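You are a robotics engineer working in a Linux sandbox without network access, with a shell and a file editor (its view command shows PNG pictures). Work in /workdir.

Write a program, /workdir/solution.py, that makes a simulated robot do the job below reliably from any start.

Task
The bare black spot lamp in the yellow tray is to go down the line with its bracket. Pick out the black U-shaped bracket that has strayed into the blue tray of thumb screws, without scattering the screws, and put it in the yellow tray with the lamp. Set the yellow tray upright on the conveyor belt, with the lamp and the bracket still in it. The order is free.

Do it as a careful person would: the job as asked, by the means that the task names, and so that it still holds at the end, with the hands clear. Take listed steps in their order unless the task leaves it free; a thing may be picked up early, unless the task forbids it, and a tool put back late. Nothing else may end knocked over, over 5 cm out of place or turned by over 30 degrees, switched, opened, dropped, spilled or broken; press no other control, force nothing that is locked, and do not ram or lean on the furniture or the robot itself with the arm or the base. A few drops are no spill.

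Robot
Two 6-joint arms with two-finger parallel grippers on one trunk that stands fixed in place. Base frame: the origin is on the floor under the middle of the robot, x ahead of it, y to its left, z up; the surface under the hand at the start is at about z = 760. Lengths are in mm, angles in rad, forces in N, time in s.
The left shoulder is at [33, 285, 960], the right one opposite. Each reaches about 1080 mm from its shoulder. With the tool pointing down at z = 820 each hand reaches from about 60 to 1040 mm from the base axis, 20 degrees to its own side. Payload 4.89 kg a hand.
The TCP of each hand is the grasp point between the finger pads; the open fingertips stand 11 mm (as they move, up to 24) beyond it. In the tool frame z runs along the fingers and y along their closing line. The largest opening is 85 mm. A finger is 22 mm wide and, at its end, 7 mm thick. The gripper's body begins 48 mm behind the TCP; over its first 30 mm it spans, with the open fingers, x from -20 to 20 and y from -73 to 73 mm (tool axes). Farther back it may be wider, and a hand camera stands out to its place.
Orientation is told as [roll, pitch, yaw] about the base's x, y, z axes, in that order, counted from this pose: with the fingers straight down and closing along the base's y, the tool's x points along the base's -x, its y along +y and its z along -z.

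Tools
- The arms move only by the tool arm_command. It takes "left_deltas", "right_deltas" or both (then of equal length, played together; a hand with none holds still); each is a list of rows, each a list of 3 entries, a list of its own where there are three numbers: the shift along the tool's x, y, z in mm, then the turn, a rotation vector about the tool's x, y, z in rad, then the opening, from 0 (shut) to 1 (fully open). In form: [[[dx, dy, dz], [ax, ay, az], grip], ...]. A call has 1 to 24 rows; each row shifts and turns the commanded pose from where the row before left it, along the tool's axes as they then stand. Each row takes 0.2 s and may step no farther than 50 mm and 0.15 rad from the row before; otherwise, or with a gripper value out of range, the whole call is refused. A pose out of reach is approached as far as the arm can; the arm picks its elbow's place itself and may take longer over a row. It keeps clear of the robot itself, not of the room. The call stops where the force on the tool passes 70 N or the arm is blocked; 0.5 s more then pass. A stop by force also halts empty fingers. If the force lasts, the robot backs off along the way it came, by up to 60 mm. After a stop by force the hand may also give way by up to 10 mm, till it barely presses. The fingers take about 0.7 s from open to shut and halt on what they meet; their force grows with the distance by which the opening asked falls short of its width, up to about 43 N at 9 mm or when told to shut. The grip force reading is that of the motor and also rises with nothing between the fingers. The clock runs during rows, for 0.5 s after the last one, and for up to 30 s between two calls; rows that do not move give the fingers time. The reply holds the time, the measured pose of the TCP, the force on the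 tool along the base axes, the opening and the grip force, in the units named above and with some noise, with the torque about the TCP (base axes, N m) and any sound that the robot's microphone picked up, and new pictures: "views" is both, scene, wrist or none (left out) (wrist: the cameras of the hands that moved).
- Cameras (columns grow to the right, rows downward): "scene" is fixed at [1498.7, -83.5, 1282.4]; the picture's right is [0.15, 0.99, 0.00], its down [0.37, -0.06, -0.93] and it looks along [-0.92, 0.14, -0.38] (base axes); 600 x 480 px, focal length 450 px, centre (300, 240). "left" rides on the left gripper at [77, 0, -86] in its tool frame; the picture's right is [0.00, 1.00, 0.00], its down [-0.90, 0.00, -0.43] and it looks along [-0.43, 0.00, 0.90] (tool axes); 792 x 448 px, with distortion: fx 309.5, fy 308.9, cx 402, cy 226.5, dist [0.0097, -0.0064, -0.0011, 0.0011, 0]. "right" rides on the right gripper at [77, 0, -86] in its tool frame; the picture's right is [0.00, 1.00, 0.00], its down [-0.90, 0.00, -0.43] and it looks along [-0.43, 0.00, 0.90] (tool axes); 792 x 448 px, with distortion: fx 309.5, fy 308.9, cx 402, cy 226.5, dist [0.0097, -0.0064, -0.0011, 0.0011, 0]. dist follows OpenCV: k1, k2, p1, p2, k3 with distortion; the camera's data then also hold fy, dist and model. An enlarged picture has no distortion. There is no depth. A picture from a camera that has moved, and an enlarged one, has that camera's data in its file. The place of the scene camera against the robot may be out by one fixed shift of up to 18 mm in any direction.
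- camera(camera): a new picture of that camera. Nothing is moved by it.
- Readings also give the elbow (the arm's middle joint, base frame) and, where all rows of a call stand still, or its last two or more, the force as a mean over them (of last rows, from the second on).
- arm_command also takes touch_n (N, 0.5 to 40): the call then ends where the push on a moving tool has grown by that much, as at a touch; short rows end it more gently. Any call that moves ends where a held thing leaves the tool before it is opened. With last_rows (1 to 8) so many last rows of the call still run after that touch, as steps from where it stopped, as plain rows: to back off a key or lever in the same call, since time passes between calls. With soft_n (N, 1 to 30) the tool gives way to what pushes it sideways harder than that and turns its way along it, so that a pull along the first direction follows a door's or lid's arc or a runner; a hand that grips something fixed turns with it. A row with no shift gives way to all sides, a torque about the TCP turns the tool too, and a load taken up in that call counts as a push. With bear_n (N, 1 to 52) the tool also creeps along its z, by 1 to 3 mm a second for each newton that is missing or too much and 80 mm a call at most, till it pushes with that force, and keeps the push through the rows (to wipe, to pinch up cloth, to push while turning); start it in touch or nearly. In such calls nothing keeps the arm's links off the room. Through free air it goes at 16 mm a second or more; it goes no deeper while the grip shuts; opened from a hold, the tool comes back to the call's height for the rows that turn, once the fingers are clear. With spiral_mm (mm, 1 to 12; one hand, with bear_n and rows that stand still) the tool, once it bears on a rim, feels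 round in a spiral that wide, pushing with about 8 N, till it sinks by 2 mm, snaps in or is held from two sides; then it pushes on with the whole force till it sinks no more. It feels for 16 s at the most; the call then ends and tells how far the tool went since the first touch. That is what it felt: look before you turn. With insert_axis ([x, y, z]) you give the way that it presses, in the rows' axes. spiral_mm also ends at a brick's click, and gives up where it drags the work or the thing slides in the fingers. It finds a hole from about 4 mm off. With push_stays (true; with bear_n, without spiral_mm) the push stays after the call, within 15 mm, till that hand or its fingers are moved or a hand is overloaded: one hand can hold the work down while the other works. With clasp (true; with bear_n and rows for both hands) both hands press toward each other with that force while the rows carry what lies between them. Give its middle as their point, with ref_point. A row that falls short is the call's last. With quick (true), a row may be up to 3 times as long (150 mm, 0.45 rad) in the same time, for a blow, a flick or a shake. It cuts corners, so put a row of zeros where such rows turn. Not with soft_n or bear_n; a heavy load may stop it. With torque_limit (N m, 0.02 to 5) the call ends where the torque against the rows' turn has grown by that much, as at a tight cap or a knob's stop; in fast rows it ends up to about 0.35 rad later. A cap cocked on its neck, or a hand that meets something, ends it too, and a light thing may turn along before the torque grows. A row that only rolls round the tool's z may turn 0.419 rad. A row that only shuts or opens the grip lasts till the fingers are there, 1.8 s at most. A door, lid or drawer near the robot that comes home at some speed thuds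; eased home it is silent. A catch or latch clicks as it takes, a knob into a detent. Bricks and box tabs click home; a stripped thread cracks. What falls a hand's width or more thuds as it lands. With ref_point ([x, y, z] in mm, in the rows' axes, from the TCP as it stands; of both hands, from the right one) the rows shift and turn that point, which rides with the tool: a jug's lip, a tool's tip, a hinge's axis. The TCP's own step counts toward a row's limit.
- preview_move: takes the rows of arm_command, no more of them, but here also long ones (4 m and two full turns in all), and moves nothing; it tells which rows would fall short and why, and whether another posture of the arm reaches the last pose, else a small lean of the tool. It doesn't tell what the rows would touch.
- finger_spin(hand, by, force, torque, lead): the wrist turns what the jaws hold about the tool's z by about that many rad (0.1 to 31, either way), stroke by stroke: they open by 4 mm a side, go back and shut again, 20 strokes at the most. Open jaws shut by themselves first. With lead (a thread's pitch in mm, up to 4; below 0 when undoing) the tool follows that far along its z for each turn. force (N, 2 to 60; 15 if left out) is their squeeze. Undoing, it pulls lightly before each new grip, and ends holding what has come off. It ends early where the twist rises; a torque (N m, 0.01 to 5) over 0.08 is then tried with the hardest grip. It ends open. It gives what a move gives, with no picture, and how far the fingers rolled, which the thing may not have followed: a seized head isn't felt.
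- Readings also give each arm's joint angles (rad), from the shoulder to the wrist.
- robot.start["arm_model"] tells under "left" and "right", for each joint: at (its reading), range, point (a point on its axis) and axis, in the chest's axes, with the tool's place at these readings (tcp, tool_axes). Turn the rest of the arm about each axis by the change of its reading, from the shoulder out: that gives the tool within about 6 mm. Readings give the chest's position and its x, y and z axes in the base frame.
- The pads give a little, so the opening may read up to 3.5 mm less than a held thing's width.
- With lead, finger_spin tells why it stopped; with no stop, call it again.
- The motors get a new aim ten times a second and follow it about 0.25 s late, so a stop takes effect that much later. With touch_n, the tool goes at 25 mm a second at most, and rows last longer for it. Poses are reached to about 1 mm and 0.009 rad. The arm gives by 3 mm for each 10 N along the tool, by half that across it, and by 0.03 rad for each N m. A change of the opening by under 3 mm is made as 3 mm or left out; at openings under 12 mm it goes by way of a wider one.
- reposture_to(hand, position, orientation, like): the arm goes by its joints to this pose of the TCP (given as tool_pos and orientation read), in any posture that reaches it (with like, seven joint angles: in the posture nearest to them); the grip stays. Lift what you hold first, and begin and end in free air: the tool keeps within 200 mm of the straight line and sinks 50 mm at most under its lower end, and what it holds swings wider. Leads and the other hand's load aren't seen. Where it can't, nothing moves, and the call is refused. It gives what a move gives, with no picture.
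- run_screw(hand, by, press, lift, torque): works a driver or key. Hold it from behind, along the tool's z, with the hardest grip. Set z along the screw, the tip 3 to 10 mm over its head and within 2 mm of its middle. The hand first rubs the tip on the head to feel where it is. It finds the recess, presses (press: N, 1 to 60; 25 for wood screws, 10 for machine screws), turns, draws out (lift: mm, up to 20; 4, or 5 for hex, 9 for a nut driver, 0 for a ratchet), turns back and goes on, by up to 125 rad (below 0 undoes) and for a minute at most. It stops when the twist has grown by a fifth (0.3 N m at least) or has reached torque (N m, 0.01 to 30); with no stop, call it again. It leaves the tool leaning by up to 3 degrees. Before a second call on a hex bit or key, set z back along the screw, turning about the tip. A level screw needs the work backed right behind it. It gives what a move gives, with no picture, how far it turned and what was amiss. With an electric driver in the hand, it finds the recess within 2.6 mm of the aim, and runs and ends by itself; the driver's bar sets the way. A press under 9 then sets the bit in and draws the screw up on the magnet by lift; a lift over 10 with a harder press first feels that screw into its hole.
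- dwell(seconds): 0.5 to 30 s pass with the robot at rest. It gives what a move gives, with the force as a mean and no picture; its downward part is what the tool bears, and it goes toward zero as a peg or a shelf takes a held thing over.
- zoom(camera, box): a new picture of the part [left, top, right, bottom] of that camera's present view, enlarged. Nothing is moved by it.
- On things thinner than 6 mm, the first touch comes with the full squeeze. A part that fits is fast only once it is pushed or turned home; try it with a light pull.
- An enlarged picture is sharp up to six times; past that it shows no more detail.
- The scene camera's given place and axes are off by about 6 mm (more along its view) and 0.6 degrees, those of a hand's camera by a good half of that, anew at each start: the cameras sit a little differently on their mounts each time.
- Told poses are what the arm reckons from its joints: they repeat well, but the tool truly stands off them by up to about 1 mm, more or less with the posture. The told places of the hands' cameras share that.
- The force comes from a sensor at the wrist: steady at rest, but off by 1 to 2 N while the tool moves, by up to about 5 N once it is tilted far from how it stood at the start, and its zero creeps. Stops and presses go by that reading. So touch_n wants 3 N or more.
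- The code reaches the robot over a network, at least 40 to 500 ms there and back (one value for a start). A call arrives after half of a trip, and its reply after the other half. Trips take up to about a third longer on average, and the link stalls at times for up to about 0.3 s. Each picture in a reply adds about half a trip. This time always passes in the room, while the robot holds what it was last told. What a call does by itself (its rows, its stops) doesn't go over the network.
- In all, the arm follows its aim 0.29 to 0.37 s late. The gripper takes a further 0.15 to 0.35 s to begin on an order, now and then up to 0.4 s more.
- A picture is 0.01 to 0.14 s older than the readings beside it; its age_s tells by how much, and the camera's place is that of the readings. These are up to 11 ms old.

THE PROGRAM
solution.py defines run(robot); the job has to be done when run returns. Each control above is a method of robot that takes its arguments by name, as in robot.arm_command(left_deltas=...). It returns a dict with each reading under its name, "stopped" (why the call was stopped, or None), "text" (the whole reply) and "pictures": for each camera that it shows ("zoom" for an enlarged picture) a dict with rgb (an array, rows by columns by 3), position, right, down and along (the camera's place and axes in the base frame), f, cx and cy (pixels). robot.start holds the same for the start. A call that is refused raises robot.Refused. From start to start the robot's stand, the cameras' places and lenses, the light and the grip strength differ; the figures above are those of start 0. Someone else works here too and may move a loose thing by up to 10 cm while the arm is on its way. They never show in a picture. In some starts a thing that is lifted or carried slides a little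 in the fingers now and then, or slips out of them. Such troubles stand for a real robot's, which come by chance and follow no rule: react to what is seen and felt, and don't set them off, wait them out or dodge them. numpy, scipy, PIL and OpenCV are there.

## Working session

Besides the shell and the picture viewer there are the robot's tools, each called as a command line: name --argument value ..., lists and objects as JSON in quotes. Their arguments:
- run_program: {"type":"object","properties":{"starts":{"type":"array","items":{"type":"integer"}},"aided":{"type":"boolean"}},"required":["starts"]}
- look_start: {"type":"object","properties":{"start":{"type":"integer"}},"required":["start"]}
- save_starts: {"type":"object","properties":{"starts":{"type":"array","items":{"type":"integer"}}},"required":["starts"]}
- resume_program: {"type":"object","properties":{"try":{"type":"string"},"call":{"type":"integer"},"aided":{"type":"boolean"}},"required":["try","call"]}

Start 0 reads:
time_s: 0.0
left_tool_pos: [526.3, 191.7, 1075.1]
left_orientation: [0.0, 0.0, 0.0]
left_wrist_force: [0.0, 0.0, 0.0]
left_moment: [0.0, 0.0, 0.0]
left_finger_gap: 85.3
left_gripper_force: 0.0
left_joint angles: [0.194, 0.037, 0.0, 1.707, 1.744, 1.571, 0.194]
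left_elbow: [73.9, 409.9, 1385.1]
right_tool_pos: [517.0, -218.5, 1089.4]
right_orientation: [0.0, -0.002, 0.0]
right_wrist_force: [0.0, 0.0, 0.0]
right_moment: [0.0, 0.0, 0.0]
right_finger_gap: 85.3
right_gripper_force: 0.1
right_joint angles: [0.143, -0.017, 0.0, 1.726, 1.71, 1.571, 0.143]
right_elbow: [51.0, -413.8, 1385.1]
chest position: [0.1, 0.0, 960.0]
chest axes: [[1.0, -0.0002, 0.0], [0.0002, 1.0, 0.0], [0.0, 0.0, 1.0]]
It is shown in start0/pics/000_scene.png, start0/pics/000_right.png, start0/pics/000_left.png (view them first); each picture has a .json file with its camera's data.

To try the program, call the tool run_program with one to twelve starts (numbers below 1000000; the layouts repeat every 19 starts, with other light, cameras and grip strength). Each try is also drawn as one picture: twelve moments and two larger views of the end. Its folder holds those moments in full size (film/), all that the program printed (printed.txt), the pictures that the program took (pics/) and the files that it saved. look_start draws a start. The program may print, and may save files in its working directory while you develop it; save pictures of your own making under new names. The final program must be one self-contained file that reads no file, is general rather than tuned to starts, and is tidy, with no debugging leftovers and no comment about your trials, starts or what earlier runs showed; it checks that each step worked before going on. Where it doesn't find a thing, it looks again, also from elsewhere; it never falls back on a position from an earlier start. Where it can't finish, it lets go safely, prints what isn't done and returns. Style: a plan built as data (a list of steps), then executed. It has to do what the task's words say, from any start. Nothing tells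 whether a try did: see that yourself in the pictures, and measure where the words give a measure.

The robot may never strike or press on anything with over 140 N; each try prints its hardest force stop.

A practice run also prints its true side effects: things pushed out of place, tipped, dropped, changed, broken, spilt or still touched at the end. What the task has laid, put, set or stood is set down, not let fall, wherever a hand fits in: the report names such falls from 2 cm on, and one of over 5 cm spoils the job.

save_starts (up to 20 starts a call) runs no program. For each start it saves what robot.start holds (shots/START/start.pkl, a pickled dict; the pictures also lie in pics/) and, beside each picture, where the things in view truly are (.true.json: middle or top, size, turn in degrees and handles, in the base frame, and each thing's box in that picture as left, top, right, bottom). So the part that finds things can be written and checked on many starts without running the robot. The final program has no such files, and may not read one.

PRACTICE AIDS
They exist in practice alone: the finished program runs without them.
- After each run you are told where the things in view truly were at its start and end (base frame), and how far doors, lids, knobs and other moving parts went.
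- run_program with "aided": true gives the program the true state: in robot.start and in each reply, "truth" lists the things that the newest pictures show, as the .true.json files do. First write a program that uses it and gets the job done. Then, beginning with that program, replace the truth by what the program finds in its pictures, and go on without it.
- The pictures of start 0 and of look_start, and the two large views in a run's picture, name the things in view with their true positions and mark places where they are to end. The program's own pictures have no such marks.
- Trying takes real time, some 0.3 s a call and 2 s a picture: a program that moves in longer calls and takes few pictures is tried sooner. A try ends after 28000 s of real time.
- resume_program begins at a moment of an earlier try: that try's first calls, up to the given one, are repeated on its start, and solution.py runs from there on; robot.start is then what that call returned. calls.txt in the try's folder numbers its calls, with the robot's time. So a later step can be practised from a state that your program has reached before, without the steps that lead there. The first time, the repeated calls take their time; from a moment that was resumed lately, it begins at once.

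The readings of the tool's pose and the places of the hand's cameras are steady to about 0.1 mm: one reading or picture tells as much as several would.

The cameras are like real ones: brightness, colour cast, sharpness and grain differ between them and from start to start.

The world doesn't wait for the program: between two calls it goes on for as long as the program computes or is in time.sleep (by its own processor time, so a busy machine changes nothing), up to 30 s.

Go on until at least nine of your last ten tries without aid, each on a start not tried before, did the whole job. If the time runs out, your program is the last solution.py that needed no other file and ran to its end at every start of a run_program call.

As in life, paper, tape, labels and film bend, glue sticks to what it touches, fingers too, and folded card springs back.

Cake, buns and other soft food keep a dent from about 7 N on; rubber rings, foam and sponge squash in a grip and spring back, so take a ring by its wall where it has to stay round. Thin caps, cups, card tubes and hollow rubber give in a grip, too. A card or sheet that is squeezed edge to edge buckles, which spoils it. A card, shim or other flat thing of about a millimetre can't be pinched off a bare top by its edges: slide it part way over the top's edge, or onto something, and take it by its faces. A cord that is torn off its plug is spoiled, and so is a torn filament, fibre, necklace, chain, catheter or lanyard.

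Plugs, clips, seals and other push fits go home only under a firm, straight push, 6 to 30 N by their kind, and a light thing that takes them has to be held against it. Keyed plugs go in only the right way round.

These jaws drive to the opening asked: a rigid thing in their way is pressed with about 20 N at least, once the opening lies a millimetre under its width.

```bash
cd /workdir; ls -laR . | head -50; cat start0/pics/*.json; nproc; free -g; python3 -c "import numpy, scipy, cv2, PIL; print(numpy.__version__, scipy.__version__, cv2.__version__, PIL.__version__)"; pip list 2>/dev/null
```

```text
.:
total 16
drwxr-xr-x  4 agent agent 4096 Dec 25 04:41 .
drwxr-xr-x 22 root  root  4096 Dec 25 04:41 ..
drwxr-xr-x  2 agent agent 4096 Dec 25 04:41 pics
drwxr-xr-x  3 agent agent 4096 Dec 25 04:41 start0

./pics:
total 8
drwxr-xr-x 2 agent agent 4096 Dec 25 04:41 .
drwxr-xr-x 4 agent agent 4096 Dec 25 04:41 ..

./start0:
total 12
drwxr-xr-x 3 agent agent 4096 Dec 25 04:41 .
drwxr-xr-x 4 agent agent 4096 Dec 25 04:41 ..
drwxr-xr-x 2 agent agent 4096 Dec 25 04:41 pics

./start0/pics:
total 1368
drwxr-xr-x 2 agent agent   4096 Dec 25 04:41 .
drwxr-xr-x 3 agent agent   4096 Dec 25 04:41 ..
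-rw-r--r-- 1 agent agent    272 Jan  1  1970 000_left.json
-rw-r--r-- 1 agent agent 449464 Jan  1  1970 000_left.png
-rw-r--r-- 1 agent agent    275 Jan  1  1970 000_right.json
-rw-r--r-- 1 agent agent 518774 Jan  1  1970 000_right.png
-rw-r--r-- 1 agent agent    196 Jan  1  1970 000_scene.json
-rw-r--r-- 1 agent agent 408744 Jan  1  1970 000_scene.png
{"position": [450.2, 191.9, 1161.4], "right": [0.0007, 1.0, -0.001], "down": [0.9028, -0.0002, 0.4302], "along": [0.4302, -0.0013, -0.9028], "f": 309.5, "cx": 402.0, "cy": 226.5, "fy": 308.9, "dist": [0.0097, -0.0064, -0.0011, 0.0011, 0], "model": "radial", "age_s": 0.02}{"position": [440.1, -218.7, 1174.9], "right": [0.0009, 1.0, -0.0003], "down": [0.9017, -0.0007, 0.4324], "along": [0.4324, -0.0008, -0.9017], "f": 309.5, "cx": 402.0, "cy": 226.5, "fy": 308.9, "dist": [0.0097, -0.0064, -0.0011, 0.0011, 0], "model": "radial", "age_s": 0.044}{"position": [1498.7, -83.5, 1282.4], "right": [0.1523, 0.9883, 0.0], "down": [0.3714, -0.0572, -0.9267], "along": [-0.9159, 0.1411, -0.3758], "f": 450.4, "cx": 300.0, "cy": 240.0, "age_s": 0.025}2
               total        used        free      shared  buff/cache   available
Mem:               3           0           3           0           0           3
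Swap:              0           0           0
2.3.5 1.16.1 4.12.0 12.3.0
```

View /workdir/start0/pics/000_scene.png

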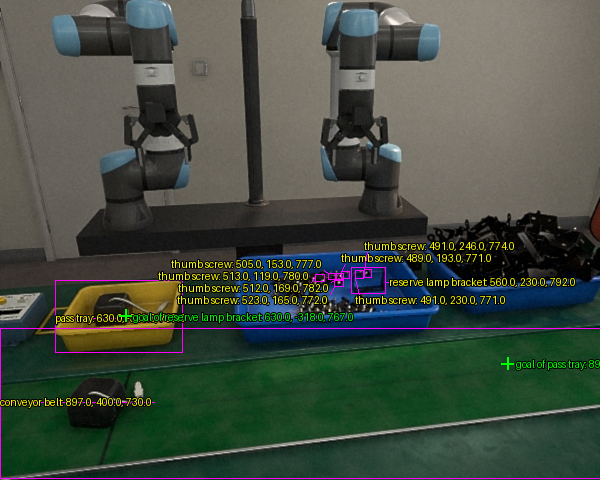

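View /workdir/start0/pics/000_right.png

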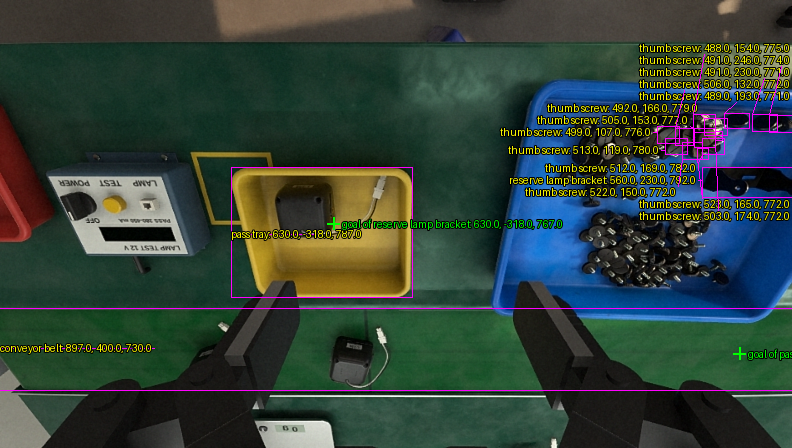

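View /workdir/start0/pics/000_left.png

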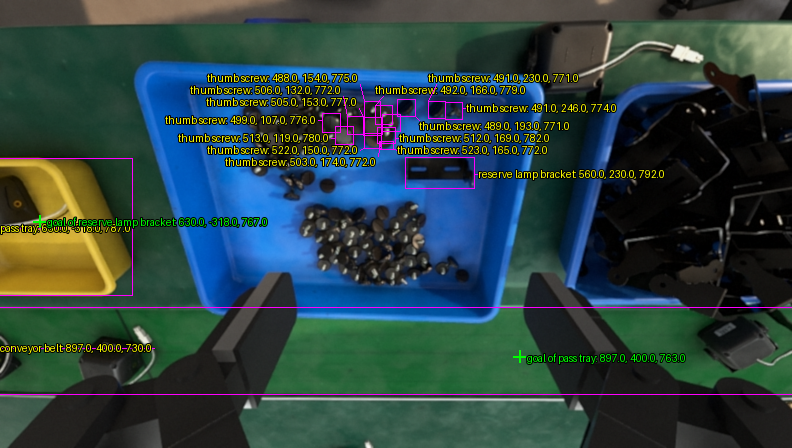

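save_starts --starts '[0,1,2,3,4,5,6,7,8,9,10,11,12,13,14,15,16,17,18]'

```text
shots/0: start.pkl, pics/000_scene.true.json, pics/000_right.true.json, pics/000_left.true.json
shots/1: start.pkl, pics/000_scene.true.json, pics/000_right.true.json, pics/000_left.true.json
shots/2: start.pkl, pics/000_scene.true.json, pics/000_right.true.json, pics/000_left.true.json
shots/3: start.pkl, pics/000_scene.true.json, pics/000_right.true.json, pics/000_left.true.json
shots/4: start.pkl, pics/000_scene.true.json, pics/000_right.true.json, pics/000_left.true.json
shots/5: start.pkl, pics/000_scene.true.json, pics/000_right.true.json, pics/000_left.true.json
shots/6: start.pkl, pics/000_scene.true.json, pics/000_right.true.json, pics/000_left.true.json
shots/7: start.pkl, pics/000_scene.true.json, pics/000_right.true.json, pics/000_left.true.json
shots/8: start.pkl, pics/000_scene.true.json, pics/000_right.true.json, pics/000_left.true.json
shots/9: start.pkl, pics/000_scene.true.json, pics/000_right.true.json, pics/000_left.true.json
shots/10: start.pkl, pics/000_scene.true.json, pics/000_right.true.json, pics/000_left.true.json
shots/11: start.pkl, pics/000_scene.true.json, pics/000_right.true.json, pics/000_left.true.json
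shots/12: start.pkl, pics/000_scene.true.json, pics/000_right.true.json, pics/000_left.true.json
shots/13: start.pkl, pics/000_scene.true.json, pics/000_right.true.json, pics/000_left.true.json
shots/14: start.pkl, pics/000_scene.true.json, pics/000_right.true.json, pics/000_left.true.json
shots/15: start.pkl, pics/000_scene.true.json, pics/000_right.true.json, pics/000_left.true.json
shots/16: start.pkl, pics/000_scene.true.json, pics/000_right.true.json, pics/000_left.true.json
shots/17: start.pkl, pics/000_scene.true.json, pics/000_right.true.json, pics/000_left.true.json
shots/18: start.pkl, pics/000_scene.true.json, pics/000_right.true.json, pics/000_left.true.json
```

```bash
cd /workdir; ls -R shots/0; cat shots/0/pics/000_left.true.json | head -c 5000; echo; python3 -c "
import pickle
s=pickle.load(open('shots/0/start.pkl','rb'))
for k,v in s.items():
    if k=='pictures':
        for c,p in v.items(): print(c,{a:(b if a!='rgb' else b.shape) for a,b in p.items()})
    else: print(k,repr(v))
"
```

```text
shots/0:
pics
start.pkl

shots/0/pics:
000_left.json
000_left.png
000_left.true.json
000_right.json
000_right.png
000_right.true.json
000_scene.json
000_scene.png
000_scene.true.json
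{"time_s": 0.0, "things": [{"name": "reserve lamp bracket", "centre": [560.0, 230.0, 792.0], "size": [76.0, 29.0, 56.0], "yaw": -90.0, "tilt": 0, "foot_top_z": [764.0, 820.0], "box": [405, 157, 474, 188]}, {"name": "pass tray", "centre": [630.0, -318.0, 787.0], "size": [220.0, 190.0, 55.0], "yaw": -90.0, "tilt": 0, "foot_top_z": [760.0, 815.0], "box": [-8, 158, 132, 295]}, {"name": "conveyor belt", "centre": [897.0, 400.0, 730.0], "size": [2800.0, 210.0, 60.0], "yaw": -90.0, "tilt": 0, "foot_top_z": [700.0, 760.0], "box": [-7, 307, 815, 394]}, {"name": "thumb screw", "centre": [505.0, 153.0, 777.0], "size": [21.0, 21.0, 16.0], "yaw": 44.0, "tilt": 5, "foot_top_z": [768.0, 786.0], "box": [363, 117, 381, 135]}, {"name": "thumb screw", "centre": [512.0, 169.0, 782.0], "size": [21.0, 21.0, 16.0], "yaw": 152.0, "tilt": 137, "foot_top_z": [767.0, 796.0], "box": [377, 127, 395, 143]}, {"name": "thumb screw", "centre": [513.0, 119.0, 780.0], "size": [21.0, 21.0, 16.0], "yaw": -32.0, "tilt": 17, "foot_top_z": [768.0, 791.0], "box": [335, 126, 353, 144]}, {"name": "thumb screw", "centre": [522.0, 150.0, 772.0], "size": [21.0, 21.0, 16.0], "yaw": -97.0, "tilt": 30, "foot_top_z": [758.0, 786.0], "box": [364, 133, 381, 148]}, {"name": "thumb screw", "centre": [492.0, 166.0, 779.0], "size": [21.0, 21.0, 16.0], "yaw": 90.0, "tilt": 162, "foot_top_z": [767.0, 791.0], "box": [375, 105, 392, 124]}, {"name": "thumb screw", "centre": [489.0, 193.0, 771.0], "size": [21.0, 21.0, 16.0], "yaw": 129.0, "tilt": 54, "foot_top_z": [756.0, 786.0], "box": [397, 99, 415, 116]}, {"name": "thumb screw", "centre": [506.0, 132.0, 772.0], "size": [21.0, 21.0, 16.0], "yaw": -107.0, "tilt": 31, "foot_top_z": [758.0, 786.0], "box": [347, 116, 364, 134]}, {"name": "thumb screw", "centre": [491.0, 230.0, 771.0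], "size": [21.0, 21.0, 16.0], "yaw": 144.0, "tilt": 54, "foot_top_z": [756.0, 786.0], "box": [428, 101, 445, 118]}, {"name": "thumb screw", "centre": [499.0, 107.0, 776.0], "size": [21.0, 21.0, 16.0], "yaw": -12.0, "tilt": 26, "foot_top_z": [764.0, 789.0], "box": [322, 113, 340, 132]}, {"name": "thumb screw", "centre": [491.0, 246.0, 774.0], "size": [21.0, 21.0, 16.0], "yaw": 36.0, "tilt": 90, "foot_top_z": [759.0, 789.0], "box": [445, 102, 462, 119]}, {"name": "thumb screw", "centre": [523.0, 165.0, 772.0], "size": [21.0, 21.0, 16.0], "yaw": 57.0, "tilt": 180, "foot_top_z": [764.0, 780.0], "box": [379, 141, 393, 149]}, {"name": "thumb screw", "centre": [503.0, 174.0, 772.0], "size": [21.0, 21.0, 16.0], "yaw": 109.0, "tilt": 180, "foot_top_z": [764.0, 780.0], "box": [382, 114, 400, 131]}, {"name": "thumb screw", "centre": [488.0, 154.0, 775.0], "size": [21.0, 21.0, 16.0], "yaw": -160.0, "tilt": 162, "foot_top_z": [763.0, 787.0], "box": [364, 101, 380, 117]}]}
stopped None
text 'time_s: 0.0\nleft_tool_pos: [526.3, 191.7, 1075.1]\nleft_orientation: [0.0, 0.0, 0.0]\nleft_wrist_force: [0.0, 0.0, 0.0]\nleft_moment: [0.0, 0.0, 0.0]\nleft_finger_gap: 85.3\nleft_gripper_force: 0.0\nleft_joint angles: [0.194, 0.037, 0.0, 1.707, 1.744, 1.571, 0.194]\nleft_elbow: [73.9, 409.9, 1385.1]\nright_tool_pos: [517.0, -218.5, 1089.4]\nright_orientation: [0.0, -0.002, 0.0]\nright_wrist_force: [0.0, 0.0, 0.0]\nright_moment: [0.0, 0.0, 0.0]\nright_finger_gap: 85.3\nright_gripper_force: 0.1\nright_joint angles: [0.143, -0.017, 0.0, 1.726, 1.71, 1.571, 0.143]\nright_elbow: [51.0, -413.8, 1385.1]\nchest position: [0.1, 0.0, 960.0]\nchest axes: [[1.0, -0.0002, 0.0], [0.0002, 1.0, 0.0], [0.0, 0.0, 1.0]]'
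time_s 0.0
left_tool_pos [526.3, 191.7, 1075.1]
left_orientation [0.0, 0.0, 0.0]
left_wrist_force [0.0, 0.0, 0.0]
left_moment [0.0, 0.0, 0.0]
left_finger_gap 85.3
left_gripper_force 0.0
left_joint angles [0.194, 0.037, 0.0, 1.707, 1.744, 1.571, 0.194]
left_elbow [73.9, 409.9, 1385.1]
right_tool_pos [517.0, -218.5, 1089.4]
right_orientation [0.0, -0.002, 0.0]
right_wrist_force [0.0, 0.0, 0.0]
right_moment [0.0, 0.0, 0.0]
right_finger_gap 85.3
right_gripper_force 0.1
right_joint angles [0.143, -0.017, 0.0, 1.726, 1.71, 1.571, 0.143]
right_elbow [51.0, -413.8, 1385.1]
chest position [0.1, 0.0, 960.0]
chest axes [[1.0, -0.0002, 0.0], [0.0002, 1.0, 0.0], [0.0, 0.0, 1.0]]
scene {'position': array([1498.7,  -83.5, 1282.4]), 'right': array([0.1523, 0.9883, 0.    ]), 'down': array([ 0.3714, -0.0572, -0.9267]), 'along': array([-0.9159,  0.1411, -0.3758]), 'f': 450.4, 'cx': 300.0, 'cy': 240.0, 'age_s': 0.025, 'rgb': (480, 600, 3)}
right {'position': array([ 440.1, -218.7, 1174.9]), 'right': array([ 9.e-04,  1.e+00, -3.e-04]), 'down': array([ 9.017e-01, -7.000e-04,  4.324e-01]), 'along': array([ 4.324e-01, -8.000e-04, -9.017e-01]), 'f': 309.5, 'cx': 402.0, 'cy': 226.5, 'fy': 308.9, 'dist': array([ 0.0097, -0.0064, -0.0011,  0.0011,  0.    ]), 'model': 'radial', 'age_s': 0.044, 'rgb': (448, 792, 3)}
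left {'position': array([ 450.2,  191.9, 1161.4]), 'right': array([ 7.e-04,  1.e+00, -1.e-03]), 'down': array([ 9.028e-01, -2.000e-04,  4.302e-01]), 'along': array([ 0.4302, -0.0013, -0.9028]), 'f': 309.5, 'cx': 402.0, 'cy': 226.5, 'fy': 308.9, 'dist': array([ 0.0097, -0.0064, -0.0011,  0.0011,  0.    ]), 'model': 'radial', 'age_s': 0.02, 'rgb': (448, 792, 3)}
arm_model {'left': {'at': [0.19373, 0.03683, 0.0, 1.70711, 1.74341, 1.57045, 0.19373], 'range': [[-2.96706, 2.96706], [-1.65806, 1.95477], [0.0, 0.0], [0.03491, 2.86234], [-1.15192, 4.76475], [-2.96706, 2.96706], [-3.05433, 3.05433]], 'point': [[60.0, 420.0, 0.0], [33.4, 284.6, 0.0], [33.4, 284.6, 0.0], [74.0, 410.1, 424.7], [452.9, 335.7, 357.2], [428.5, 211.1, 357.2], [526.6, 191.8, 257.2]], 'axis': [[0.0, 0.0, -1.0], [0.1926, 0.9813, 0.0], [0.0, 0.0, 0.0], [0.1926, 0.9813, 0.0], [-0.1926, -0.9813, 0.0], [0.9813, -0.1926, -0.0004], [0.0005, 0.0003, 1.0]], 'slides': [False, False, False, False, False, False, False], 'tcp': [526.5, 191.8, 115.1], 'tool_axes': [[-1.0, 0.0, 0.0005], [0.0, 1.0, -0.0003], [-0.0005, -0.0003, -1.0]]}, 'right': {'at': [0.14347, -0.01798, 0.0, 1.72648, 1.71007, 1.57045, 0.14382], 'range': [[-2.96706, 2.96706], [-1.65806, 1.95477], [0.0, 0.0], [0.03491, 2.86234], [-1.15192, 4.76475], [-2.96706, 2.96706], [-3.05433, 3.05433]], 'point': [[60.0, -420.0, 0.0], [40.3, -283.4, 0.0], [40.3, -283.4, 0.0], [51.4, -414.2, 424.9], [435.7, -358.6, 371.1], [417.6, -232.9, 371.1], [516.7, -218.6, 271.3]], 'axis': [[0.0, 0.0, 1.0], [-0.143, 0.9897, 0.0], [0.0, 0.0, 0.0], [-0.143, 0.9897, 0.0], [0.143, -0.9897, 0.0], [-0.9897, -0.143, -0.0016], [0.0015, 0.0006, -1.0]], 'slides': [False, False, False, False, False, False, False], 'tcp': [516.9, -218.5, 129.2], 'tool_axes': [[-1.0, 0.0002, -0.0015], [0.0002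, 1.0, 0.0006], [0.0015, 0.0006, -1.0]]}}
```

```bash
cd /workdir; cat > show.py <<'E'
import json,pickle,glob,sys
import numpy as np, cv2
for s in range(19):
    T={}
    for c in ['scene','left','right']:
        for t in json.load(open(f'shots/{s}/pics/000_{c}.true.json'))['things']:
            if t['name']!='thumb screw': T[t['name']]=t
    st=pickle.load(open(f'shots/{s}/start.pkl','rb'))
    print(s, st['left_tool_pos'], st['right_tool_pos'], st['chest position'], st['pictures']['scene']['position'], st['left_orientation'],st['right_orientation'])
    for n,t in T.items(): print('   ',n,t['centre'],t['size'],t['yaw'],t['tilt'],t['foot_top_z'])
E
python3 show.py
python3 - <<'E'
import cv2,numpy as np,pickle
for g in range(0,19,4):
    rows=[]
    for s in range(g,min(g+4,19)):
        p=pickle.load(open(f'/workdir/shots/{s}/start.pkl','rb'))['pictures']
        sc=cv2.resize(p['scene']['rgb'],(560,448))
        im=np.hstack([p['right']['rgb'],p['left']['rgb'],sc])[:,:,::-1].copy()
        cv2.putText(im,str(s),(10,30),0,1,(255,255,255),2)
        rows.append(im)
    cv2.imwrite(f'/workdir/pics/m{g}.jpg',np.vstack(rows))
E
```

```text
0 [526.3, 191.7, 1075.1] [517.0, -218.5, 1089.4] [0.1, 0.0, 960.0] [1498.7  -83.5 1282.4] [0.0, 0.0, 0.0] [0.0, -0.002, 0.0]
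    reserve lamp bracket [560.0, 230.0, 792.0] [76.0, 29.0, 56.0] -90.0 0 [764.0, 820.0]
    pass tray [630.0, -318.0, 787.0] [220.0, 190.0, 55.0] -90.0 0 [760.0, 815.0]
    conveyor belt [897.0, 400.0, 730.0] [2800.0, 210.0, 60.0] -90.0 0 [700.0, 760.0]
1 [516.8, 216.2, 1082.4] [515.3, -220.7, 1083.8] [0.1, -0.1, 960.0] [1287.6 -606.2 1174.7] [0.0, -0.002, -0.002] [0.0, 0.0, 0.0]
    reserve lamp bracket [510.0, 180.0, 792.0] [76.0, 29.0, 56.0] -90.0 0 [764.0, 820.0]
    pass tray [580.0, -368.0, 787.0] [220.0, 190.0, 55.0] -90.0 0 [760.0, 815.0]
    conveyor belt [847.0, 350.0, 730.0] [2800.0, 210.0, 60.0] -90.0 0 [700.0, 760.0]
    lamp bracket [507.0, 389.0, 810.0] [76.0, 29.0, 56.0] 154.0 135 [761.0, 858.0]Traceback (most recent call last):
  File "/workdir/show.py", line 10, in <module>
    for n,t in T.items(): print('   ',n,t['centre'],t['size'],t['yaw'],t['tilt'],t['foot_top_z'])
                                                    ~^^^^^^^^
KeyError: 'size'
```

View /workdir/pics/m0.jpg

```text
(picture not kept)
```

View /workdir/pics/m4.jpg

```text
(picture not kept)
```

```bash
cd /workdir; cat > show.py <<'E'
import json,pickle,glob,sys
import numpy as np, cv2
for s in range(19):
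    T={}
    for c in ['scene','left','right']:
        for t in json.load(open(f'shots/{s}/pics/000_{c}.true.json'))['things']:
            if t['name'] not in('thumb screw','lamp bracket'): T[t['name']+str(t.get('centre',t.get('top')))]=t
    st=pickle.load(open(f'shots/{s}/start.pkl','rb'))
    print(s, st['left_tool_pos'], st['right_tool_pos'], st['pictures']['scene']['position'], [(round(st['pictures'][c]['f']),st['pictures'][c]['rgb'].shape[:2]) for c in ['left','right','scene']])
    for n,t in T.items(): print('   ',*[v for k,v in t.items() if k!='box'])
E
python3 show.py
```

```text
0 [526.3, 191.7, 1075.1] [517.0, -218.5, 1089.4] [1498.7  -83.5 1282.4] [(310, (448, 792)), (310, (448, 792)), (450, (480, 600))]
    reserve lamp bracket [560.0, 230.0, 792.0] [76.0, 29.0, 56.0] -90.0 0 [764.0, 820.0]
    pass tray [630.0, -318.0, 787.0] [220.0, 190.0, 55.0] -90.0 0 [760.0, 815.0]
    conveyor belt [897.0, 400.0, 730.0] [2800.0, 210.0, 60.0] -90.0 0 [700.0, 760.0]
1 [516.8, 216.2, 1082.4] [515.3, -220.7, 1083.8] [1287.6 -606.2 1174.7] [(310, (448, 792)), (310, (448, 792)), (522, (480, 600))]
    reserve lamp bracket [510.0, 180.0, 792.0] [76.0, 29.0, 56.0] -90.0 0 [764.0, 820.0]
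    pass tray [580.0, -368.0, 787.0] [220.0, 190.0, 55.0] -90.0 0 [760.0, 815.0]
    conveyor belt [847.0, 350.0, 730.0] [2800.0, 210.0, 60.0] -90.0 0 [700.0, 760.0]
    white lamp wire [564.0, -348.0, 796.0] [[567.0, -400.0, 812.0], [555.0, -315.0, 771.0], [537.0, -308.0, 767.0], [567.0, -400.0, 812.0]] 820.0
    black lamp wire [567.0, -346.0, 795.0] [[570.0, -400.0, 812.0], [560.0, -312.0, 772.0], [538.0, -304.0, 767.0], [570.0, -400.0, 812.0]] 820.0
2 [598.6, 270.5, 1113.6] [603.9, -216.3, 1065.5] [1503.7 -748.5 1464.1] [(310, (448, 792)), (310, (448, 792)), (659, (480, 600))]
    reserve lamp bracket [510.0, 230.0, 792.0] [76.0, 29.0, 56.0] -90.0 0 [764.0, 820.0]
    pass tray [580.0, -318.0, 787.0] [220.0, 190.0, 55.0] -90.0 0 [760.0, 815.0]
    conveyor belt [847.0, 400.0, 730.0] [2800.0, 210.0, 60.0] -90.0 0 [700.0, 760.0]
    white lamp wire [564.0, -298.0, 796.0] [[567.0, -350.0, 812.0], [555.0, -265.0, 771.0], [537.0, -258.0, 767.0], [567.0, -350.0, 812.0]] 820.0
    black lamp wire [567.0, -296.0, 795.0] [[570.0, -350.0, 812.0], [560.0, -262.0, 772.0], [538.0, -254.0, 767.0], [570.0, -350.0, 812.0]] 820.0
    L-103 lamp plug [521.0, -250.0, 768.0] [13.0, 7.0, 35.0] 70.0 90 [764.0, 771.0]
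    spot lamp [550.0, -350.0, 788.0] [69.0, 67.0, 48.0] -90.0 0 [764.0, 812.0]
3 [529.5, 184.0, 1061.2] [517.7, -214.5, 1104.3] [ 233.3  807.5 1282.4] [(310, (448, 792)), (310, (448, 792)), (526, (480, 600))]
    reserve lamp bracket [560.0, 230.0, 792.0] [76.0, 29.0, 56.0] -90.0 0 [764.0, 820.0]
    pass tray [630.0, -318.0, 787.0] [220.0, 190.0, 55.0] -90.0 0 [760.0, 815.0]
    conveyor belt [897.0, 400.0, 730.0] [2800.0, 210.0, 60.0] -90.0 0 [700.0, 760.0]
4 [611.0, 197.6, 1048.9] [666.8, -320.0, 1046.5] [  27.5 -820.1 1109.6] [(310, (448, 792)), (310, (448, 792)), (659, (480, 600))]
    reserve lamp bracket [510.0, 180.0, 792.0] [76.0, 29.0, 56.0] -90.0 0 [764.0, 820.0]
    pass tray [580.0, -368.0, 787.0] [220.0, 190.0, 55.0] -90.0 0 [760.0, 815.0]
    conveyor belt [847.0, 350.0, 730.0] [2800.0, 210.0, 60.0] -90.0 0 [700.0, 760.0]
    black lamp wire [567.0, -346.0, 795.0] [[570.0, -400.0, 812.0], [560.0, -312.0, 772.0], [538.0, -304.0, 767.0], [570.0, -400.0, 812.0]] 820.0
    white lamp wire [564.0, -348.0, 796.0] [[567.0, -400.0, 812.0], [555.0, -315.0, 771.0], [537.0, -308.0, 767.0], [567.0, -400.0, 812.0]] 820.0
5 [517.1, 214.9, 1108.5] [544.0, -273.0, 1073.1] [1415.   362.9 1122.7] [(310, (448, 792)), (310, (448, 792)), (537, (480, 600))]
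    reserve lamp bracket [510.0, 230.0, 792.0] [76.0, 29.0, 56.0] -90.0 0 [764.0, 820.0]
    pass tray [580.0, -318.0, 787.0] [220.0, 190.0, 55.0] -90.0 0 [760.0, 815.0]
    conveyor belt [847.0, 400.0, 730.0] [2800.0, 210.0, 60.0] -90.0 0 [700.0, 760.0]
    white lamp wire [564.0, -298.0, 796.0] [[567.0, -350.0, 812.0], [555.0, -265.0, 771.0], [537.0, -258.0, 767.0], [567.0, -350.0, 812.0]] 820.0
    black lamp wire [567.0, -296.0, 795.0] [[570.0, -350.0, 812.0], [560.0, -262.0, 772.0], [538.0, -254.0, 767.0], [570.0, -350.0, 812.0]] 820.0
    spot lamp [550.0, -350.0, 788.0] [69.0, 67.0, 48.0] -90.0 0 [764.0, 812.0]
    L-103 lamp plug [521.0, -250.0, 768.0] [13.0, 7.0, 35.0] 70.0 90 [764.0, 771.0]
6 [535.2, 166.4, 1125.8] [570.6, -298.7, 1068.9] [1653.4  649.4 1363.1] [(310, (448, 792)), (310, (448, 792)), (659, (480, 600))]
    reserve lamp bracket [560.0, 230.0, 792.0] [76.0, 29.0, 56.0] -90.0 0 [764.0, 820.0]
    pass tray [630.0, -318.0, 787.0] [220.0, 190.0, 55.0] -90.0 0 [760.0, 815.0]
    conveyor belt [897.0, 400.0, 730.0] [2800.0, 210.0, 60.0] -90.0 0 [700.0, 760.0]
    white lamp wire [614.0, -298.0, 796.0] [[617.0, -350.0, 812.0], [605.0, -265.0, 771.0], [587.0, -258.0, 767.0], [617.0, -350.0, 812.0]] 820.0
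    black lamp wire [617.0, -296.0, 795.0] [[620.0, -350.0, 812.0], [610.0, -262.0, 772.0], [588.0, -254.0, 767.0], [620.0, -350.0, 812.0]] 820.0
    spot lamp [600.0, -350.0, 788.0] [69.0, 67.0, 48.0] -90.0 0 [764.0, 812.0]
    L-103 lamp plug [571.0, -250.0, 768.0] [13.0, 7.0, 35.0] 70.0 90 [764.0, 771.0]
7 [531.5, 177.7, 1131.5] [602.5, -337.7, 1108.8] [1474.2   42.3 1153.6] [(310, (448, 792)), (310, (448, 792)), (453, (480, 600))]
    reserve lamp bracket [510.0, 180.0, 792.0] [76.0, 29.0, 56.0] -90.0 0 [764.0, 820.0]
    pass tray [580.0, -368.0, 787.0] [220.0, 190.0, 55.0] -90.0 0 [760.0, 815.0]
    conveyor belt [847.0, 350.0, 730.0] [2800.0, 210.0, 60.0] -90.0 0 [700.0, 760.0]
    white lamp wire [564.0, -348.0, 796.0] [[567.0, -400.0, 812.0], [555.0, -315.0, 771.0], [537.0, -308.0, 767.0], [567.0, -400.0, 812.0]] 820.0
    black lamp wire [567.0, -346.0, 795.0] [[570.0, -400.0, 812.0], [560.0, -312.0, 772.0], [538.0, -304.0, 767.0], [570.0, -400.0, 812.0]] 820.0
    spot lamp [550.0, -400.0, 788.0] [69.0, 67.0, 48.0] -90.0 0 [764.0, 812.0]
    L-103 lamp plug [521.0, -300.0, 768.0] [13.0, 7.0, 35.0] 70.0 90 [764.0, 771.0]
8 [679.8, 358.2, 1076.5] [590.2, -299.1, 1057.9] [1469.2  176.4 1146.9] [(310, (448, 792)), (310, (448, 792)), (472, (480, 600))]
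    reserve lamp bracket [510.0, 230.0, 792.0] [76.0, 29.0, 56.0] -90.0 0 [764.0, 820.0]
    pass tray [580.0, -318.0, 787.0] [220.0, 190.0, 55.0] -90.0 0 [760.0, 815.0]
    conveyor belt [847.0, 400.0, 730.0] [2800.0, 210.0, 60.0] -90.0 0 [700.0, 760.0]
    white lamp wire [564.0, -298.0, 796.0] [[567.0, -350.0, 812.0], [555.0, -265.0, 771.0], [537.0, -258.0, 767.0], [567.0, -350.0, 812.0]] 820.0
    black lamp wire [567.0, -296.0, 795.0] [[570.0, -350.0, 812.0], [560.0, -262.0, 772.0], [538.0, -254.0, 767.0], [570.0, -350.0, 812.0]] 820.0
    spot lamp [550.0, -350.0, 788.0] [69.0, 67.0, 48.0] -90.0 0 [764.0, 812.0]
9 [591.7, 311.4, 1054.9] [678.6, -316.7, 1027.9] [ 280.7 -842.6 1299. ] [(310, (448, 792)), (310, (448, 792)), (659, (480, 600))]
    reserve lamp bracket [560.0, 230.0, 792.0] [76.0, 29.0, 56.0] -90.0 0 [764.0, 820.0]
    pass tray [630.0, -318.0, 787.0] [220.0, 190.0, 55.0] -90.0 0 [760.0, 815.0]
    conveyor belt [897.0, 400.0, 730.0] [2800.0, 210.0, 60.0] -90.0 0 [700.0, 760.0]
    white lamp wire [614.0, -298.0, 796.0] [[617.0, -350.0, 812.0], [605.0, -265.0, 771.0], [587.0, -258.0, 767.0], [617.0, -350.0, 812.0]] 820.0
    black lamp wire [617.0, -296.0, 795.0] [[620.0, -350.0, 812.0], [610.0, -262.0, 772.0], [588.0, -254.0, 767.0], [620.0, -350.0, 812.0]] 820.0
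    spot lamp [600.0, -350.0, 788.0] [69.0, 67.0, 48.0] -90.0 0 [764.0, 812.0]
10 [527.7, 188.4, 1116.4] [553.8, -281.8, 1090.2] [1287.6 -605.9 1175.5] [(310, (448, 792)), (310, (448, 792)), (522, (480, 600))]
    reserve lamp bracket [510.0, 180.0, 792.0] [76.0, 29.0, 56.0] -90.0 0 [764.0, 820.0]
    pass tray [580.0, -368.0, 787.0] [220.0, 190.0, 55.0] -90.0 0 [760.0, 815.0]
    conveyor belt [847.0, 350.0, 730.0] [2800.0, 210.0, 60.0] -90.0 0 [700.0, 760.0]
    white lamp wire [564.0, -348.0, 796.0] [[567.0, -400.0, 812.0], [555.0, -315.0, 771.0], [537.0, -308.0, 767.0], [567.0, -400.0, 812.0]] 820.0
    black lamp wire [567.0, -346.0, 795.0] [[570.0, -400.0, 812.0], [560.0, -312.0, 772.0], [538.0, -304.0, 767.0], [570.0, -400.0, 812.0]] 820.0
    L-103 lamp plug [521.0, -300.0, 768.0] [13.0, 7.0, 35.0] 70.0 90 [764.0, 771.0]
    spot lamp [550.0, -400.0, 788.0] [69.0, 67.0, 48.0] -90.0 0 [764.0, 812.0]
11 [647.9, 259.7, 1099.3] [504.8, -243.1, 1119.0] [1363.9  464.3 1120.8] [(310, (448, 792)), (310, (448, 792)), (568, (480, 600))]
    reserve lamp bracket [510.0, 230.0, 792.0] [76.0, 29.0, 56.0] -90.0 0 [764.0, 820.0]
    pass tray [580.0, -318.0, 787.0] [220.0, 190.0, 55.0] -90.0 0 [760.0, 815.0]
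    conveyor belt [847.0, 400.0, 730.0] [2800.0, 210.0, 60.0] -90.0 0 [700.0, 760.0]
    white lamp wire [564.0, -298.0, 796.0] [[567.0, -350.0, 812.0], [555.0, -265.0, 771.0], [537.0, -258.0, 767.0], [567.0, -350.0, 812.0]] 820.0
12 [617.3, 164.2, 1093.3] [517.3, -216.9, 1057.4] [ 205.2 -912.  1126.7] [(310, (448, 792)), (310, (448, 792)), (630, (480, 600))]
    reserve lamp bracket [510.0, 180.0, 792.0] [76.0, 29.0, 56.0] -90.0 0 [764.0, 820.0]
    pass tray [580.0, -368.0, 787.0] [220.0, 190.0, 55.0] -90.0 0 [760.0, 815.0]
    conveyor belt [847.0, 350.0, 730.0] [2800.0, 210.0, 60.0] -90.0 0 [700.0, 760.0]
    white lamp wire [564.0, -348.0, 796.0] [[567.0, -400.0, 812.0], [555.0, -315.0, 771.0], [537.0, -308.0, 767.0], [567.0, -400.0, 812.0]] 820.0
    black lamp wire [567.0, -346.0, 795.0] [[570.0, -400.0, 812.0], [560.0, -312.0, 772.0], [538.0, -304.0, 767.0], [570.0, -400.0, 812.0]] 820.0
    L-103 lamp plug [521.0, -300.0, 768.0] [13.0, 7.0, 35.0] 70.0 90 [764.0, 771.0]
13 [660.3, 217.1, 1038.8] [556.1, -294.6, 1026.5] [ 390.2  915.1 1117.1] [(310, (448, 792)), (310, (448, 792)), (501, (480, 600))]
    reserve lamp bracket [510.0, 230.0, 792.0] [76.0, 29.0, 56.0] -90.0 0 [764.0, 820.0]
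    pass tray [580.0, -317.0, 787.0] [220.0, 190.0, 55.0] -90.0 0 [760.0, 815.0]
    conveyor belt [847.0, 400.0, 730.0] [2800.0, 210.0, 60.0] -90.0 0 [700.0, 760.0]
    white lamp wire [564.0, -298.0, 796.0] [[567.0, -350.0, 812.0], [555.0, -264.0, 771.0], [537.0, -258.0, 767.0], [567.0, -350.0, 812.0]] 820.0
    black lamp wire [567.0, -295.0, 795.0] [[570.0, -350.0, 812.0], [560.0, -261.0, 772.0], [538.0, -254.0, 767.0], [570.0, -350.0, 812.0]] 820.0
    spot lamp [550.0, -350.0, 788.0] [69.0, 67.0, 48.0] -90.0 0 [764.0, 812.0]
    L-103 lamp plug [521.0, -250.0, 768.0] [13.0, 7.0, 35.0] 70.0 90 [764.0, 771.0]
14 [603.3, 322.5, 1081.8] [681.7, -340.8, 1038.7] [ 273.8  847.5 1269.1] [(310, (448, 792)), (310, (448, 792)), (523, (480, 600))]
    reserve lamp bracket [510.0, 230.0, 792.0] [76.0, 29.0, 56.0] -90.0 0 [764.0, 820.0]
    pass tray [580.0, -318.0, 787.0] [220.0, 190.0, 55.0] -90.0 0 [760.0, 815.0]
    conveyor belt [847.0, 400.0, 730.0] [2800.0, 210.0, 60.0] -90.0 0 [700.0, 760.0]
    black lamp wire [567.0, -296.0, 795.0] [[570.0, -350.0, 812.0], [560.0, -262.0, 772.0], [538.0, -254.0, 767.0], [570.0, -350.0, 812.0]] 820.0
    white lamp wire [564.0, -298.0, 796.0] [[567.0, -350.0, 812.0], [555.0, -265.0, 771.0], [537.0, -258.0, 767.0], [567.0, -350.0, 812.0]] 820.0
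    spot lamp [550.0, -350.0, 788.0] [69.0, 67.0, 48.0] -90.0 0 [764.0, 812.0]
15 [551.9, 292.1, 1051.1] [531.6, -178.7, 1132.2] [ 231.7 -888.5 1144.1] [(310, (448, 792)), (310, (448, 792)), (659, (480, 600))]
    reserve lamp bracket [510.0, 230.0, 792.0] [76.0, 29.0, 56.0] -90.0 0 [764.0, 820.0]
    pass tray [580.0, -317.0, 787.0] [220.0, 190.0, 55.0] -90.0 0 [760.0, 815.0]
    conveyor belt [847.0, 400.0, 730.0] [2800.0, 210.0, 60.0] -90.0 0 [700.0, 760.0]
16 [607.3, 304.6, 1121.1] [579.2, -298.9, 1103.4] [1485.1   77.2 1140.8] [(310, (448, 792)), (310, (448, 792)), (454, (480, 600))]
    reserve lamp bracket [510.0, 230.0, 792.0] [76.0, 29.0, 56.0] -90.0 0 [764.0, 820.0]
    pass tray [580.0, -318.0, 787.0] [220.0, 190.0, 55.0] -90.0 0 [760.0, 815.0]
    conveyor belt [847.0, 400.0, 730.0] [2800.0, 210.0, 60.0] -90.0 0 [700.0, 760.0]
    white lamp wire [564.0, -298.0, 796.0] [[567.0, -350.0, 812.0], [555.0, -265.0, 771.0], [537.0, -258.0, 767.0], [567.0, -350.0, 812.0]] 820.0
    black lamp wire [567.0, -296.0, 795.0] [[570.0, -350.0, 812.0], [560.0, -262.0, 772.0], [538.0, -254.0, 767.0], [570.0, -350.0, 812.0]] 820.0
    spot lamp [550.0, -350.0, 788.0] [69.0, 67.0, 48.0] -90.0 0 [764.0, 812.0]
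17 [541.8, 281.1, 1057.7] [522.9, -201.1, 1063.7] [ 305.  -880.  1263.8] [(310, (448, 792)), (310, (448, 792)), (659, (480, 600))]
    reserve lamp bracket [510.0, 230.0, 792.0] [76.0, 29.0, 56.0] -90.0 0 [764.0, 820.0]
    pass tray [580.0, -317.0, 787.0] [220.0, 190.0, 55.0] -90.0 0 [760.0, 815.0]
    conveyor belt [847.0, 400.0, 730.0] [2800.0, 210.0, 60.0] -90.0 0 [700.0, 760.0]
    white lamp wire [564.0, -298.0, 796.0] [[567.0, -350.0, 812.0], [555.0, -264.0, 771.0], [537.0, -258.0, 767.0], [567.0, -350.0, 812.0]] 820.0
    black lamp wire [567.0, -295.0, 795.0] [[570.0, -350.0, 812.0], [560.0, -261.0, 772.0], [538.0, -254.0, 767.0], [570.0, -350.0, 812.0]] 820.0
18 [612.3, 231.8, 1056.7] [624.5, -341.4, 1116.3] [ 215.5 -823.  1329.6] [(310, (448, 792)), (310, (448, 792)), (659, (480, 600))]
    reserve lamp bracket [510.0, 230.0, 792.0] [76.0, 29.0, 56.0] -90.0 0 [764.0, 820.0]
    pass tray [580.0, -318.0, 787.0] [220.0, 190.0, 55.0] -90.0 0 [760.0, 815.0]
    conveyor belt [847.0, 400.0, 730.0] [2800.0, 210.0, 60.0] -90.0 0 [700.0, 760.0]
```

View /workdir/pics/m8.jpg

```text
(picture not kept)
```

```bash
mkdir -p /workdir/dev; cd /workdir; cat > dev/lib.py <<'E'
import numpy as np, cv2, pickle
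from scipy.spatial.transform import Rotation as Rot
DOWN = np.diag([-1.0, 1.0, -1.0])
def ori(r=0,p=0,y=0): return Rot.from_euler('xyz',[r,p,y]).as_matrix()@DOWN
class R:
    def __init__(s,robot):
        s.r=robot; s.last=robot.start; s.grip={'left':1.0,'right':1.0}; s.n=0
    def pose(s,h): return np.array(s.last[h+'_tool_pos']), ori(*s.last[h+'_orientation'])
    def rows(s,h,p,Rm,n=None,step=45,grip=None):
        p0,R0=s.pose(h); d=np.array(p,float)-p0
        rv=Rot.from_matrix(R0.T@Rm).as_rotvec()
        if n is None: n=int(max(1,np.ceil(np.linalg.norm(d)/step),np.ceil(np.linalg.norm(rv)/0.14)))
        if grip is not None: s.grip[h]=grip
        out=[]
        for i in range(n):
            Ri=R0@Rot.from_rotvec(rv*i/n).as_matrix()
            out.append([(Ri.T@d/n).tolist(),(rv/n).tolist(),s.grip[h]])
        return out
    def go(s,h,p,Rm=None,step=45,grip=None,**k):
        if Rm is None: Rm=s.pose(h)[1]
        rows=s.rows(h,p,Rm,step=step,grip=grip)
        for i in range(0,len(rows),24):
            s.last=s.r.arm_command(**{h+'_deltas':rows[i:i+24]},**k)
            if s.last['stopped']: break
        s.log(h,'go',p)
        return s.last
    def log(s,h,*a):
        l=s.last
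        print(h,*a,'t',l['time_s'],l[h+'_tool_pos'],l[h+'_orientation'],'F',l[h+'_wrist_force'],'M',l[h+'_moment'],'gap',l[h+'_finger_gap'],l[h+'_gripper_force'],l['stopped'])
    def setgrip(s,h,g):
        s.grip[h]=g
        s.last=s.r.arm_command(**{h+'_deltas':[[[0,0,0],[0,0,0],g]]*3}); s.log(h,'grip',g)
    def pic(s,c):
        r=s.r.camera(camera=c); s.n+=1
        pickle.dump(r,open(f'p{s.n:02d}_{c}.pkl','wb')); return r
E
cat dev/lib.py > solution.py; cat >> solution.py <<'E'
def run(robot):
    r=R(robot)
    r.pic('right')
    x=robot.dwell(seconds=5); print(x['text'])
    x=r.pic('right'); print(x.keys()); print(x['text'])
    r.go('left',[600,230,920],ori()); r.pic('left')
    r.go('right',[630,-318,920],ori()); r.pic('right')
    r.go('left',[560,230,900],ori(0,0,np.pi/2)); r.pic('left')
    r.go('left',[520,230,880],ori(0,-0.5,0)); r.pic('left')
    r.go('right',[480,-318,850],ori(0,-0.7,0)); r.pic('right')
    z=robot.zoom(camera='right',box=[100,100,400,300]); print(z['text'], {k:v for k,v in z['pictures']['zoom'].items() if k!='rgb'}, z['pictures']['zoom']['rgb'].shape)
    r.go('right',[600,-318,950],ori())
    r.go('left',[600,300,1000],ori())
    r.go('right',[850,-50,1000],ori()); r.pic('right')
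    r.pic('scene')
E
```

```text
(no output)
```

run_program --starts '[0]' --aided true

```text
start 0: the program ran to its end; ended at 24 s after 19 calls; force stops 0; side effects: none; picture: runs/002_start0/film.png
truly, at the start (base frame, mm): reserve lamp bracket middle [560.0, 230.0, 792.0], turned -90.0 degrees; pass tray middle [630.0, -318.0, 787.0], turned -90.0 degrees; conveyor belt middle [897.0, 400.0, 730.0], turned -90.0 degrees; thumb screw middle [505.0, 153.0, 777.0], turned 44.0 degrees; thumb screw middle [512.0, 169.0, 782.0], turned 152.0 degrees; thumb screw middle [513.0, 119.0, 780.0], turned -32.0 degrees; thumb screw middle [522.0, 150.0, 772.0], turned -97.0 degrees; thumb screw middle [492.0, 166.0, 779.0], turned 90.0 degrees; thumb screw middle [489.0, 193.0, 771.0], turned 129.0 degrees; thumb screw middle [506.0, 132.0, 772.0], turned -107.0 degrees; thumb screw middle [491.0, 230.0, 771.0], turned 144.0 degrees; thumb screw middle [499.0, 107.0, 776.0], turned -12.0 degrees; thumb screw middle [491.0, 246.0, 774.0], turned 36.0 degrees; thumb screw middle [523.0, 165.0, 772.0], turned 57.0 degrees; thumb screw middle [503.0, 174.0, 772.0], turned 109.0 degrees; thumb screw middle [488.0, 154.0, 775.0], turned -160.0 degrees
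truly, at the end (base frame, mm): reserve lamp bracket middle [560.0, 230.0, 792.0], turned -90.0 degrees; pass tray middle [630.0, -318.0, 787.0], turned -90.0 degrees; conveyor belt middle [897.0, 400.0, 730.0], turned -90.0 degrees; lamp bracket middle [570.0, 443.0, 847.0], turned -40.0 degrees; lamp bracket middle [519.0, 420.0, 862.0], turned 140.0 degrees; lamp bracket middle [647.0, 474.0, 866.0], turned -32.0 degrees; lamp bracket middle [622.0, 478.0, 859.0], turned 117.0 degrees; lamp bracket middle [656.0, 471.0, 882.0], turned -136.0 degrees; lamp bracket middle [653.0, 469.0, 854.0], turned 73.0 degrees; lamp bracket middle [524.0, 448.0, 855.0], turned -135.0 degrees; lamp bracket middle [557.0, 439.0, 810.0], turned 154.0 degrees; lamp bracket middle [653.0, 489.0, 865.0], turned -110.0 degrees; lamp bracket middle [652.0, 429.0, 811.0], turned 1.0 degrees; lamp bracket middle [573.0, 476.0, 851.0], turned 173.0 degrees; thumb screw middle [629.0, 209.0, 771.0], turned 111.0 degrees; lamp bracket middle [561.0, 523.0, 899.0], turned -68.0 degrees
time_s: 5.8
left_tool_pos: [526.3, 191.8, 1075.1]
left_orientation: [0.0, 0.0, 0.0]
left_wrist_force: [-0.1, -0.2, 0.0]
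left_mean force: [-0.01, -0.11, 0.0]
left_moment: [0.02, -0.02, 0.0]
left_finger_gap: 85.3
left_gripper_force: 0.1
left_joint angles: [0.194, 0.037, 0.0, 1.707, 1.744, 1.571, 0.194]
left_elbow: [73.9, 409.9, 1385.1]
right_tool_pos: [517.0, -218.4, 1089.4]
right_orientation: [0.0, -0.002, 0.0]
right_wrist_force: [0.1, -0.1, -0.2]
right_mean force: [-0.06, -0.11, -0.25]
right_moment: [0.02, 0.0, 0.0]
right_finger_gap: 85.3
right_gripper_force: 0.1
right_joint angles: [0.143, -0.017, 0.0, 1.726, 1.71, 1.571, 0.143]
right_elbow: [51.0, -413.8, 1385.1]
chest position: [0.1, 0.0, 960.0]
chest axes: [[1.0, 0.0, 0.0], [0.0, 1.0, 0.0], [0.0, 0.0, 1.0]]
dict_keys(['stopped', 'text', 'taken', 'truth', 'pictures'])
taken
left go [600, 230, 920] t 7.3 [599.9, 230.0, 920.1] [-0.002, 0.004, 0.0] F [-0.3, 0.9, 0.0] M [-0.15, -0.09, 0.0] gap 85.3 0.0 None
right go [630, -318, 920] t 9.4 [629.4, -317.9, 919.5] [0.002, 0.0, 0.0] F [0.3, 0.2, -0.1] M [-0.03, 0.02, 0.01] gap 85.3 0.1 None
left go [560, 230, 900] t 12.6 [560.3, 230.3, 899.3] [0.0, 0.0, 1.573] F [0.0, 0.8, 0.0] M [-0.12, 0.0, -0.02] gap 85.3 0.1 None
left go [520, 230, 880] t 15.8 [519.6, 230.1, 879.9] [0.0, -0.498, -0.003] F [0.3, 0.9, -0.4] M [-0.13, 0.03, -0.07] gap 85.3 0.1 None
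right go [480, -318, 850] t 17.6 [479.6, -317.7, 850.7] [-0.002, -0.696, 0.0] F [0.3, 0.3, -2.4] M [-0.03, -0.22, -0.03] gap 85.3 0.0 None
2.23 times; it has an f, cx and cy of its own {'position': array([ 365.7, -317.9,  866.9]), 'right': array([ 7.0e-04,  1.0e+00, -2.2e-03]), 'down': array([0.4164, 0.0017, 0.9092]), 'along': array([ 0.9092, -0.0015, -0.4164]), 'f': 690.7, 'cx': 735.3, 'cy': 282.0, 'age_s': 0.023} (447, 792, 3)
right go [600, -318, 950] t 19.5 [600.4, -318.0, 950.2] [-0.002, -0.003, 0.0] F [0.4, 0.0, -0.5] M [0.0, 0.05, 0.0] gap 85.3 0.0 None
left go [600, 300, 1000] t 21.0 [599.5, 299.9, 1000.3] [0.002, -0.002, -0.004] F [-0.5, -0.1, -0.3] M [-0.01, -0.11, -0.03] gap 85.3 0.0 None
right go [850, -50, 1000] t 23.7 [849.9, -50.0, 999.7] [0.003, 0.0, 0.0] F [0.1, -0.3, 0.6] M [0.04, 0.02, -0.01] gap 85.3 0.1 None
```

```bash
cd /workdir/runs/002_start0; ls -R . | head -60; cat calls.txt; python3 - <<'E'
import cv2,glob,numpy as np
fs=sorted(glob.glob('pics/*.png')); print(fs)
ims=[cv2.resize(cv2.imread(f),(792,448)) for f in fs if '000_' not in f]
while len(ims)%2: ims.append(ims[0]*0)
cv2.imwrite('/workdir/pics/a.jpg',np.vstack([np.hstack(ims[i:i+2]) for i in range(0,len(ims),2)]))
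E
```

```text
.:
calls.txt
film
film.png
p01_right.pkl
p02_right.pkl
p03_left.pkl
p04_right.pkl
p05_left.pkl
p06_left.pkl
p07_right.pkl
p08_right.pkl
p09_scene.pkl
pics
printed.txt
solution.py

./film:
00_0s.png
01_6s.png
02_6s.png
03_13s.png
04_13s.png
05_18s.png
06_18s.png
07_24s.png
08_24s.png
09_24s.png
10_24s.png
11_24s.png

./pics:
000_left.json
000_left.png
000_right.json
000_right.png
000_scene.json
000_scene.png
001_right.json
001_right.png
004_right.json
004_right.png
006_left.json
006_left.png
008_right.json
008_right.png
011_left.json
011_left.png
013_left.json
013_left.png
015_right.json
015_right.png
017_zoom.json
017_zoom.png
022_right.json
022_right.png
023_scene.json
023_scene.png
1 0.1 s camera
2 5.8 s dwell
3 5.8 s camera
4 7.3 s arm_command
5 7.4 s camera
6 9.4 s arm_command
7 9.4 s camera
8 12.6 s arm_command
9 12.6 s camera
10 15.8 s arm_command
11 15.8 s camera
12 17.6 s arm_command
13 17.6 s camera
14 17.8 s zoom
15 19.5 s arm_command
16 21.0 s arm_command
17 23.7 s arm_command
18 23.8 s camera
19 23.9 s camera
['pics/000_left.png', 'pics/000_right.png', 'pics/000_scene.png', 'pics/001_right.png', 'pics/004_right.png', 'pics/006_left.png', 'pics/008_right.png', 'pics/011_left.png', 'pics/013_left.png', 'pics/015_right.png', 'pics/017_zoom.png', 'pics/022_right.png', 'pics/023_scene.png']
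```

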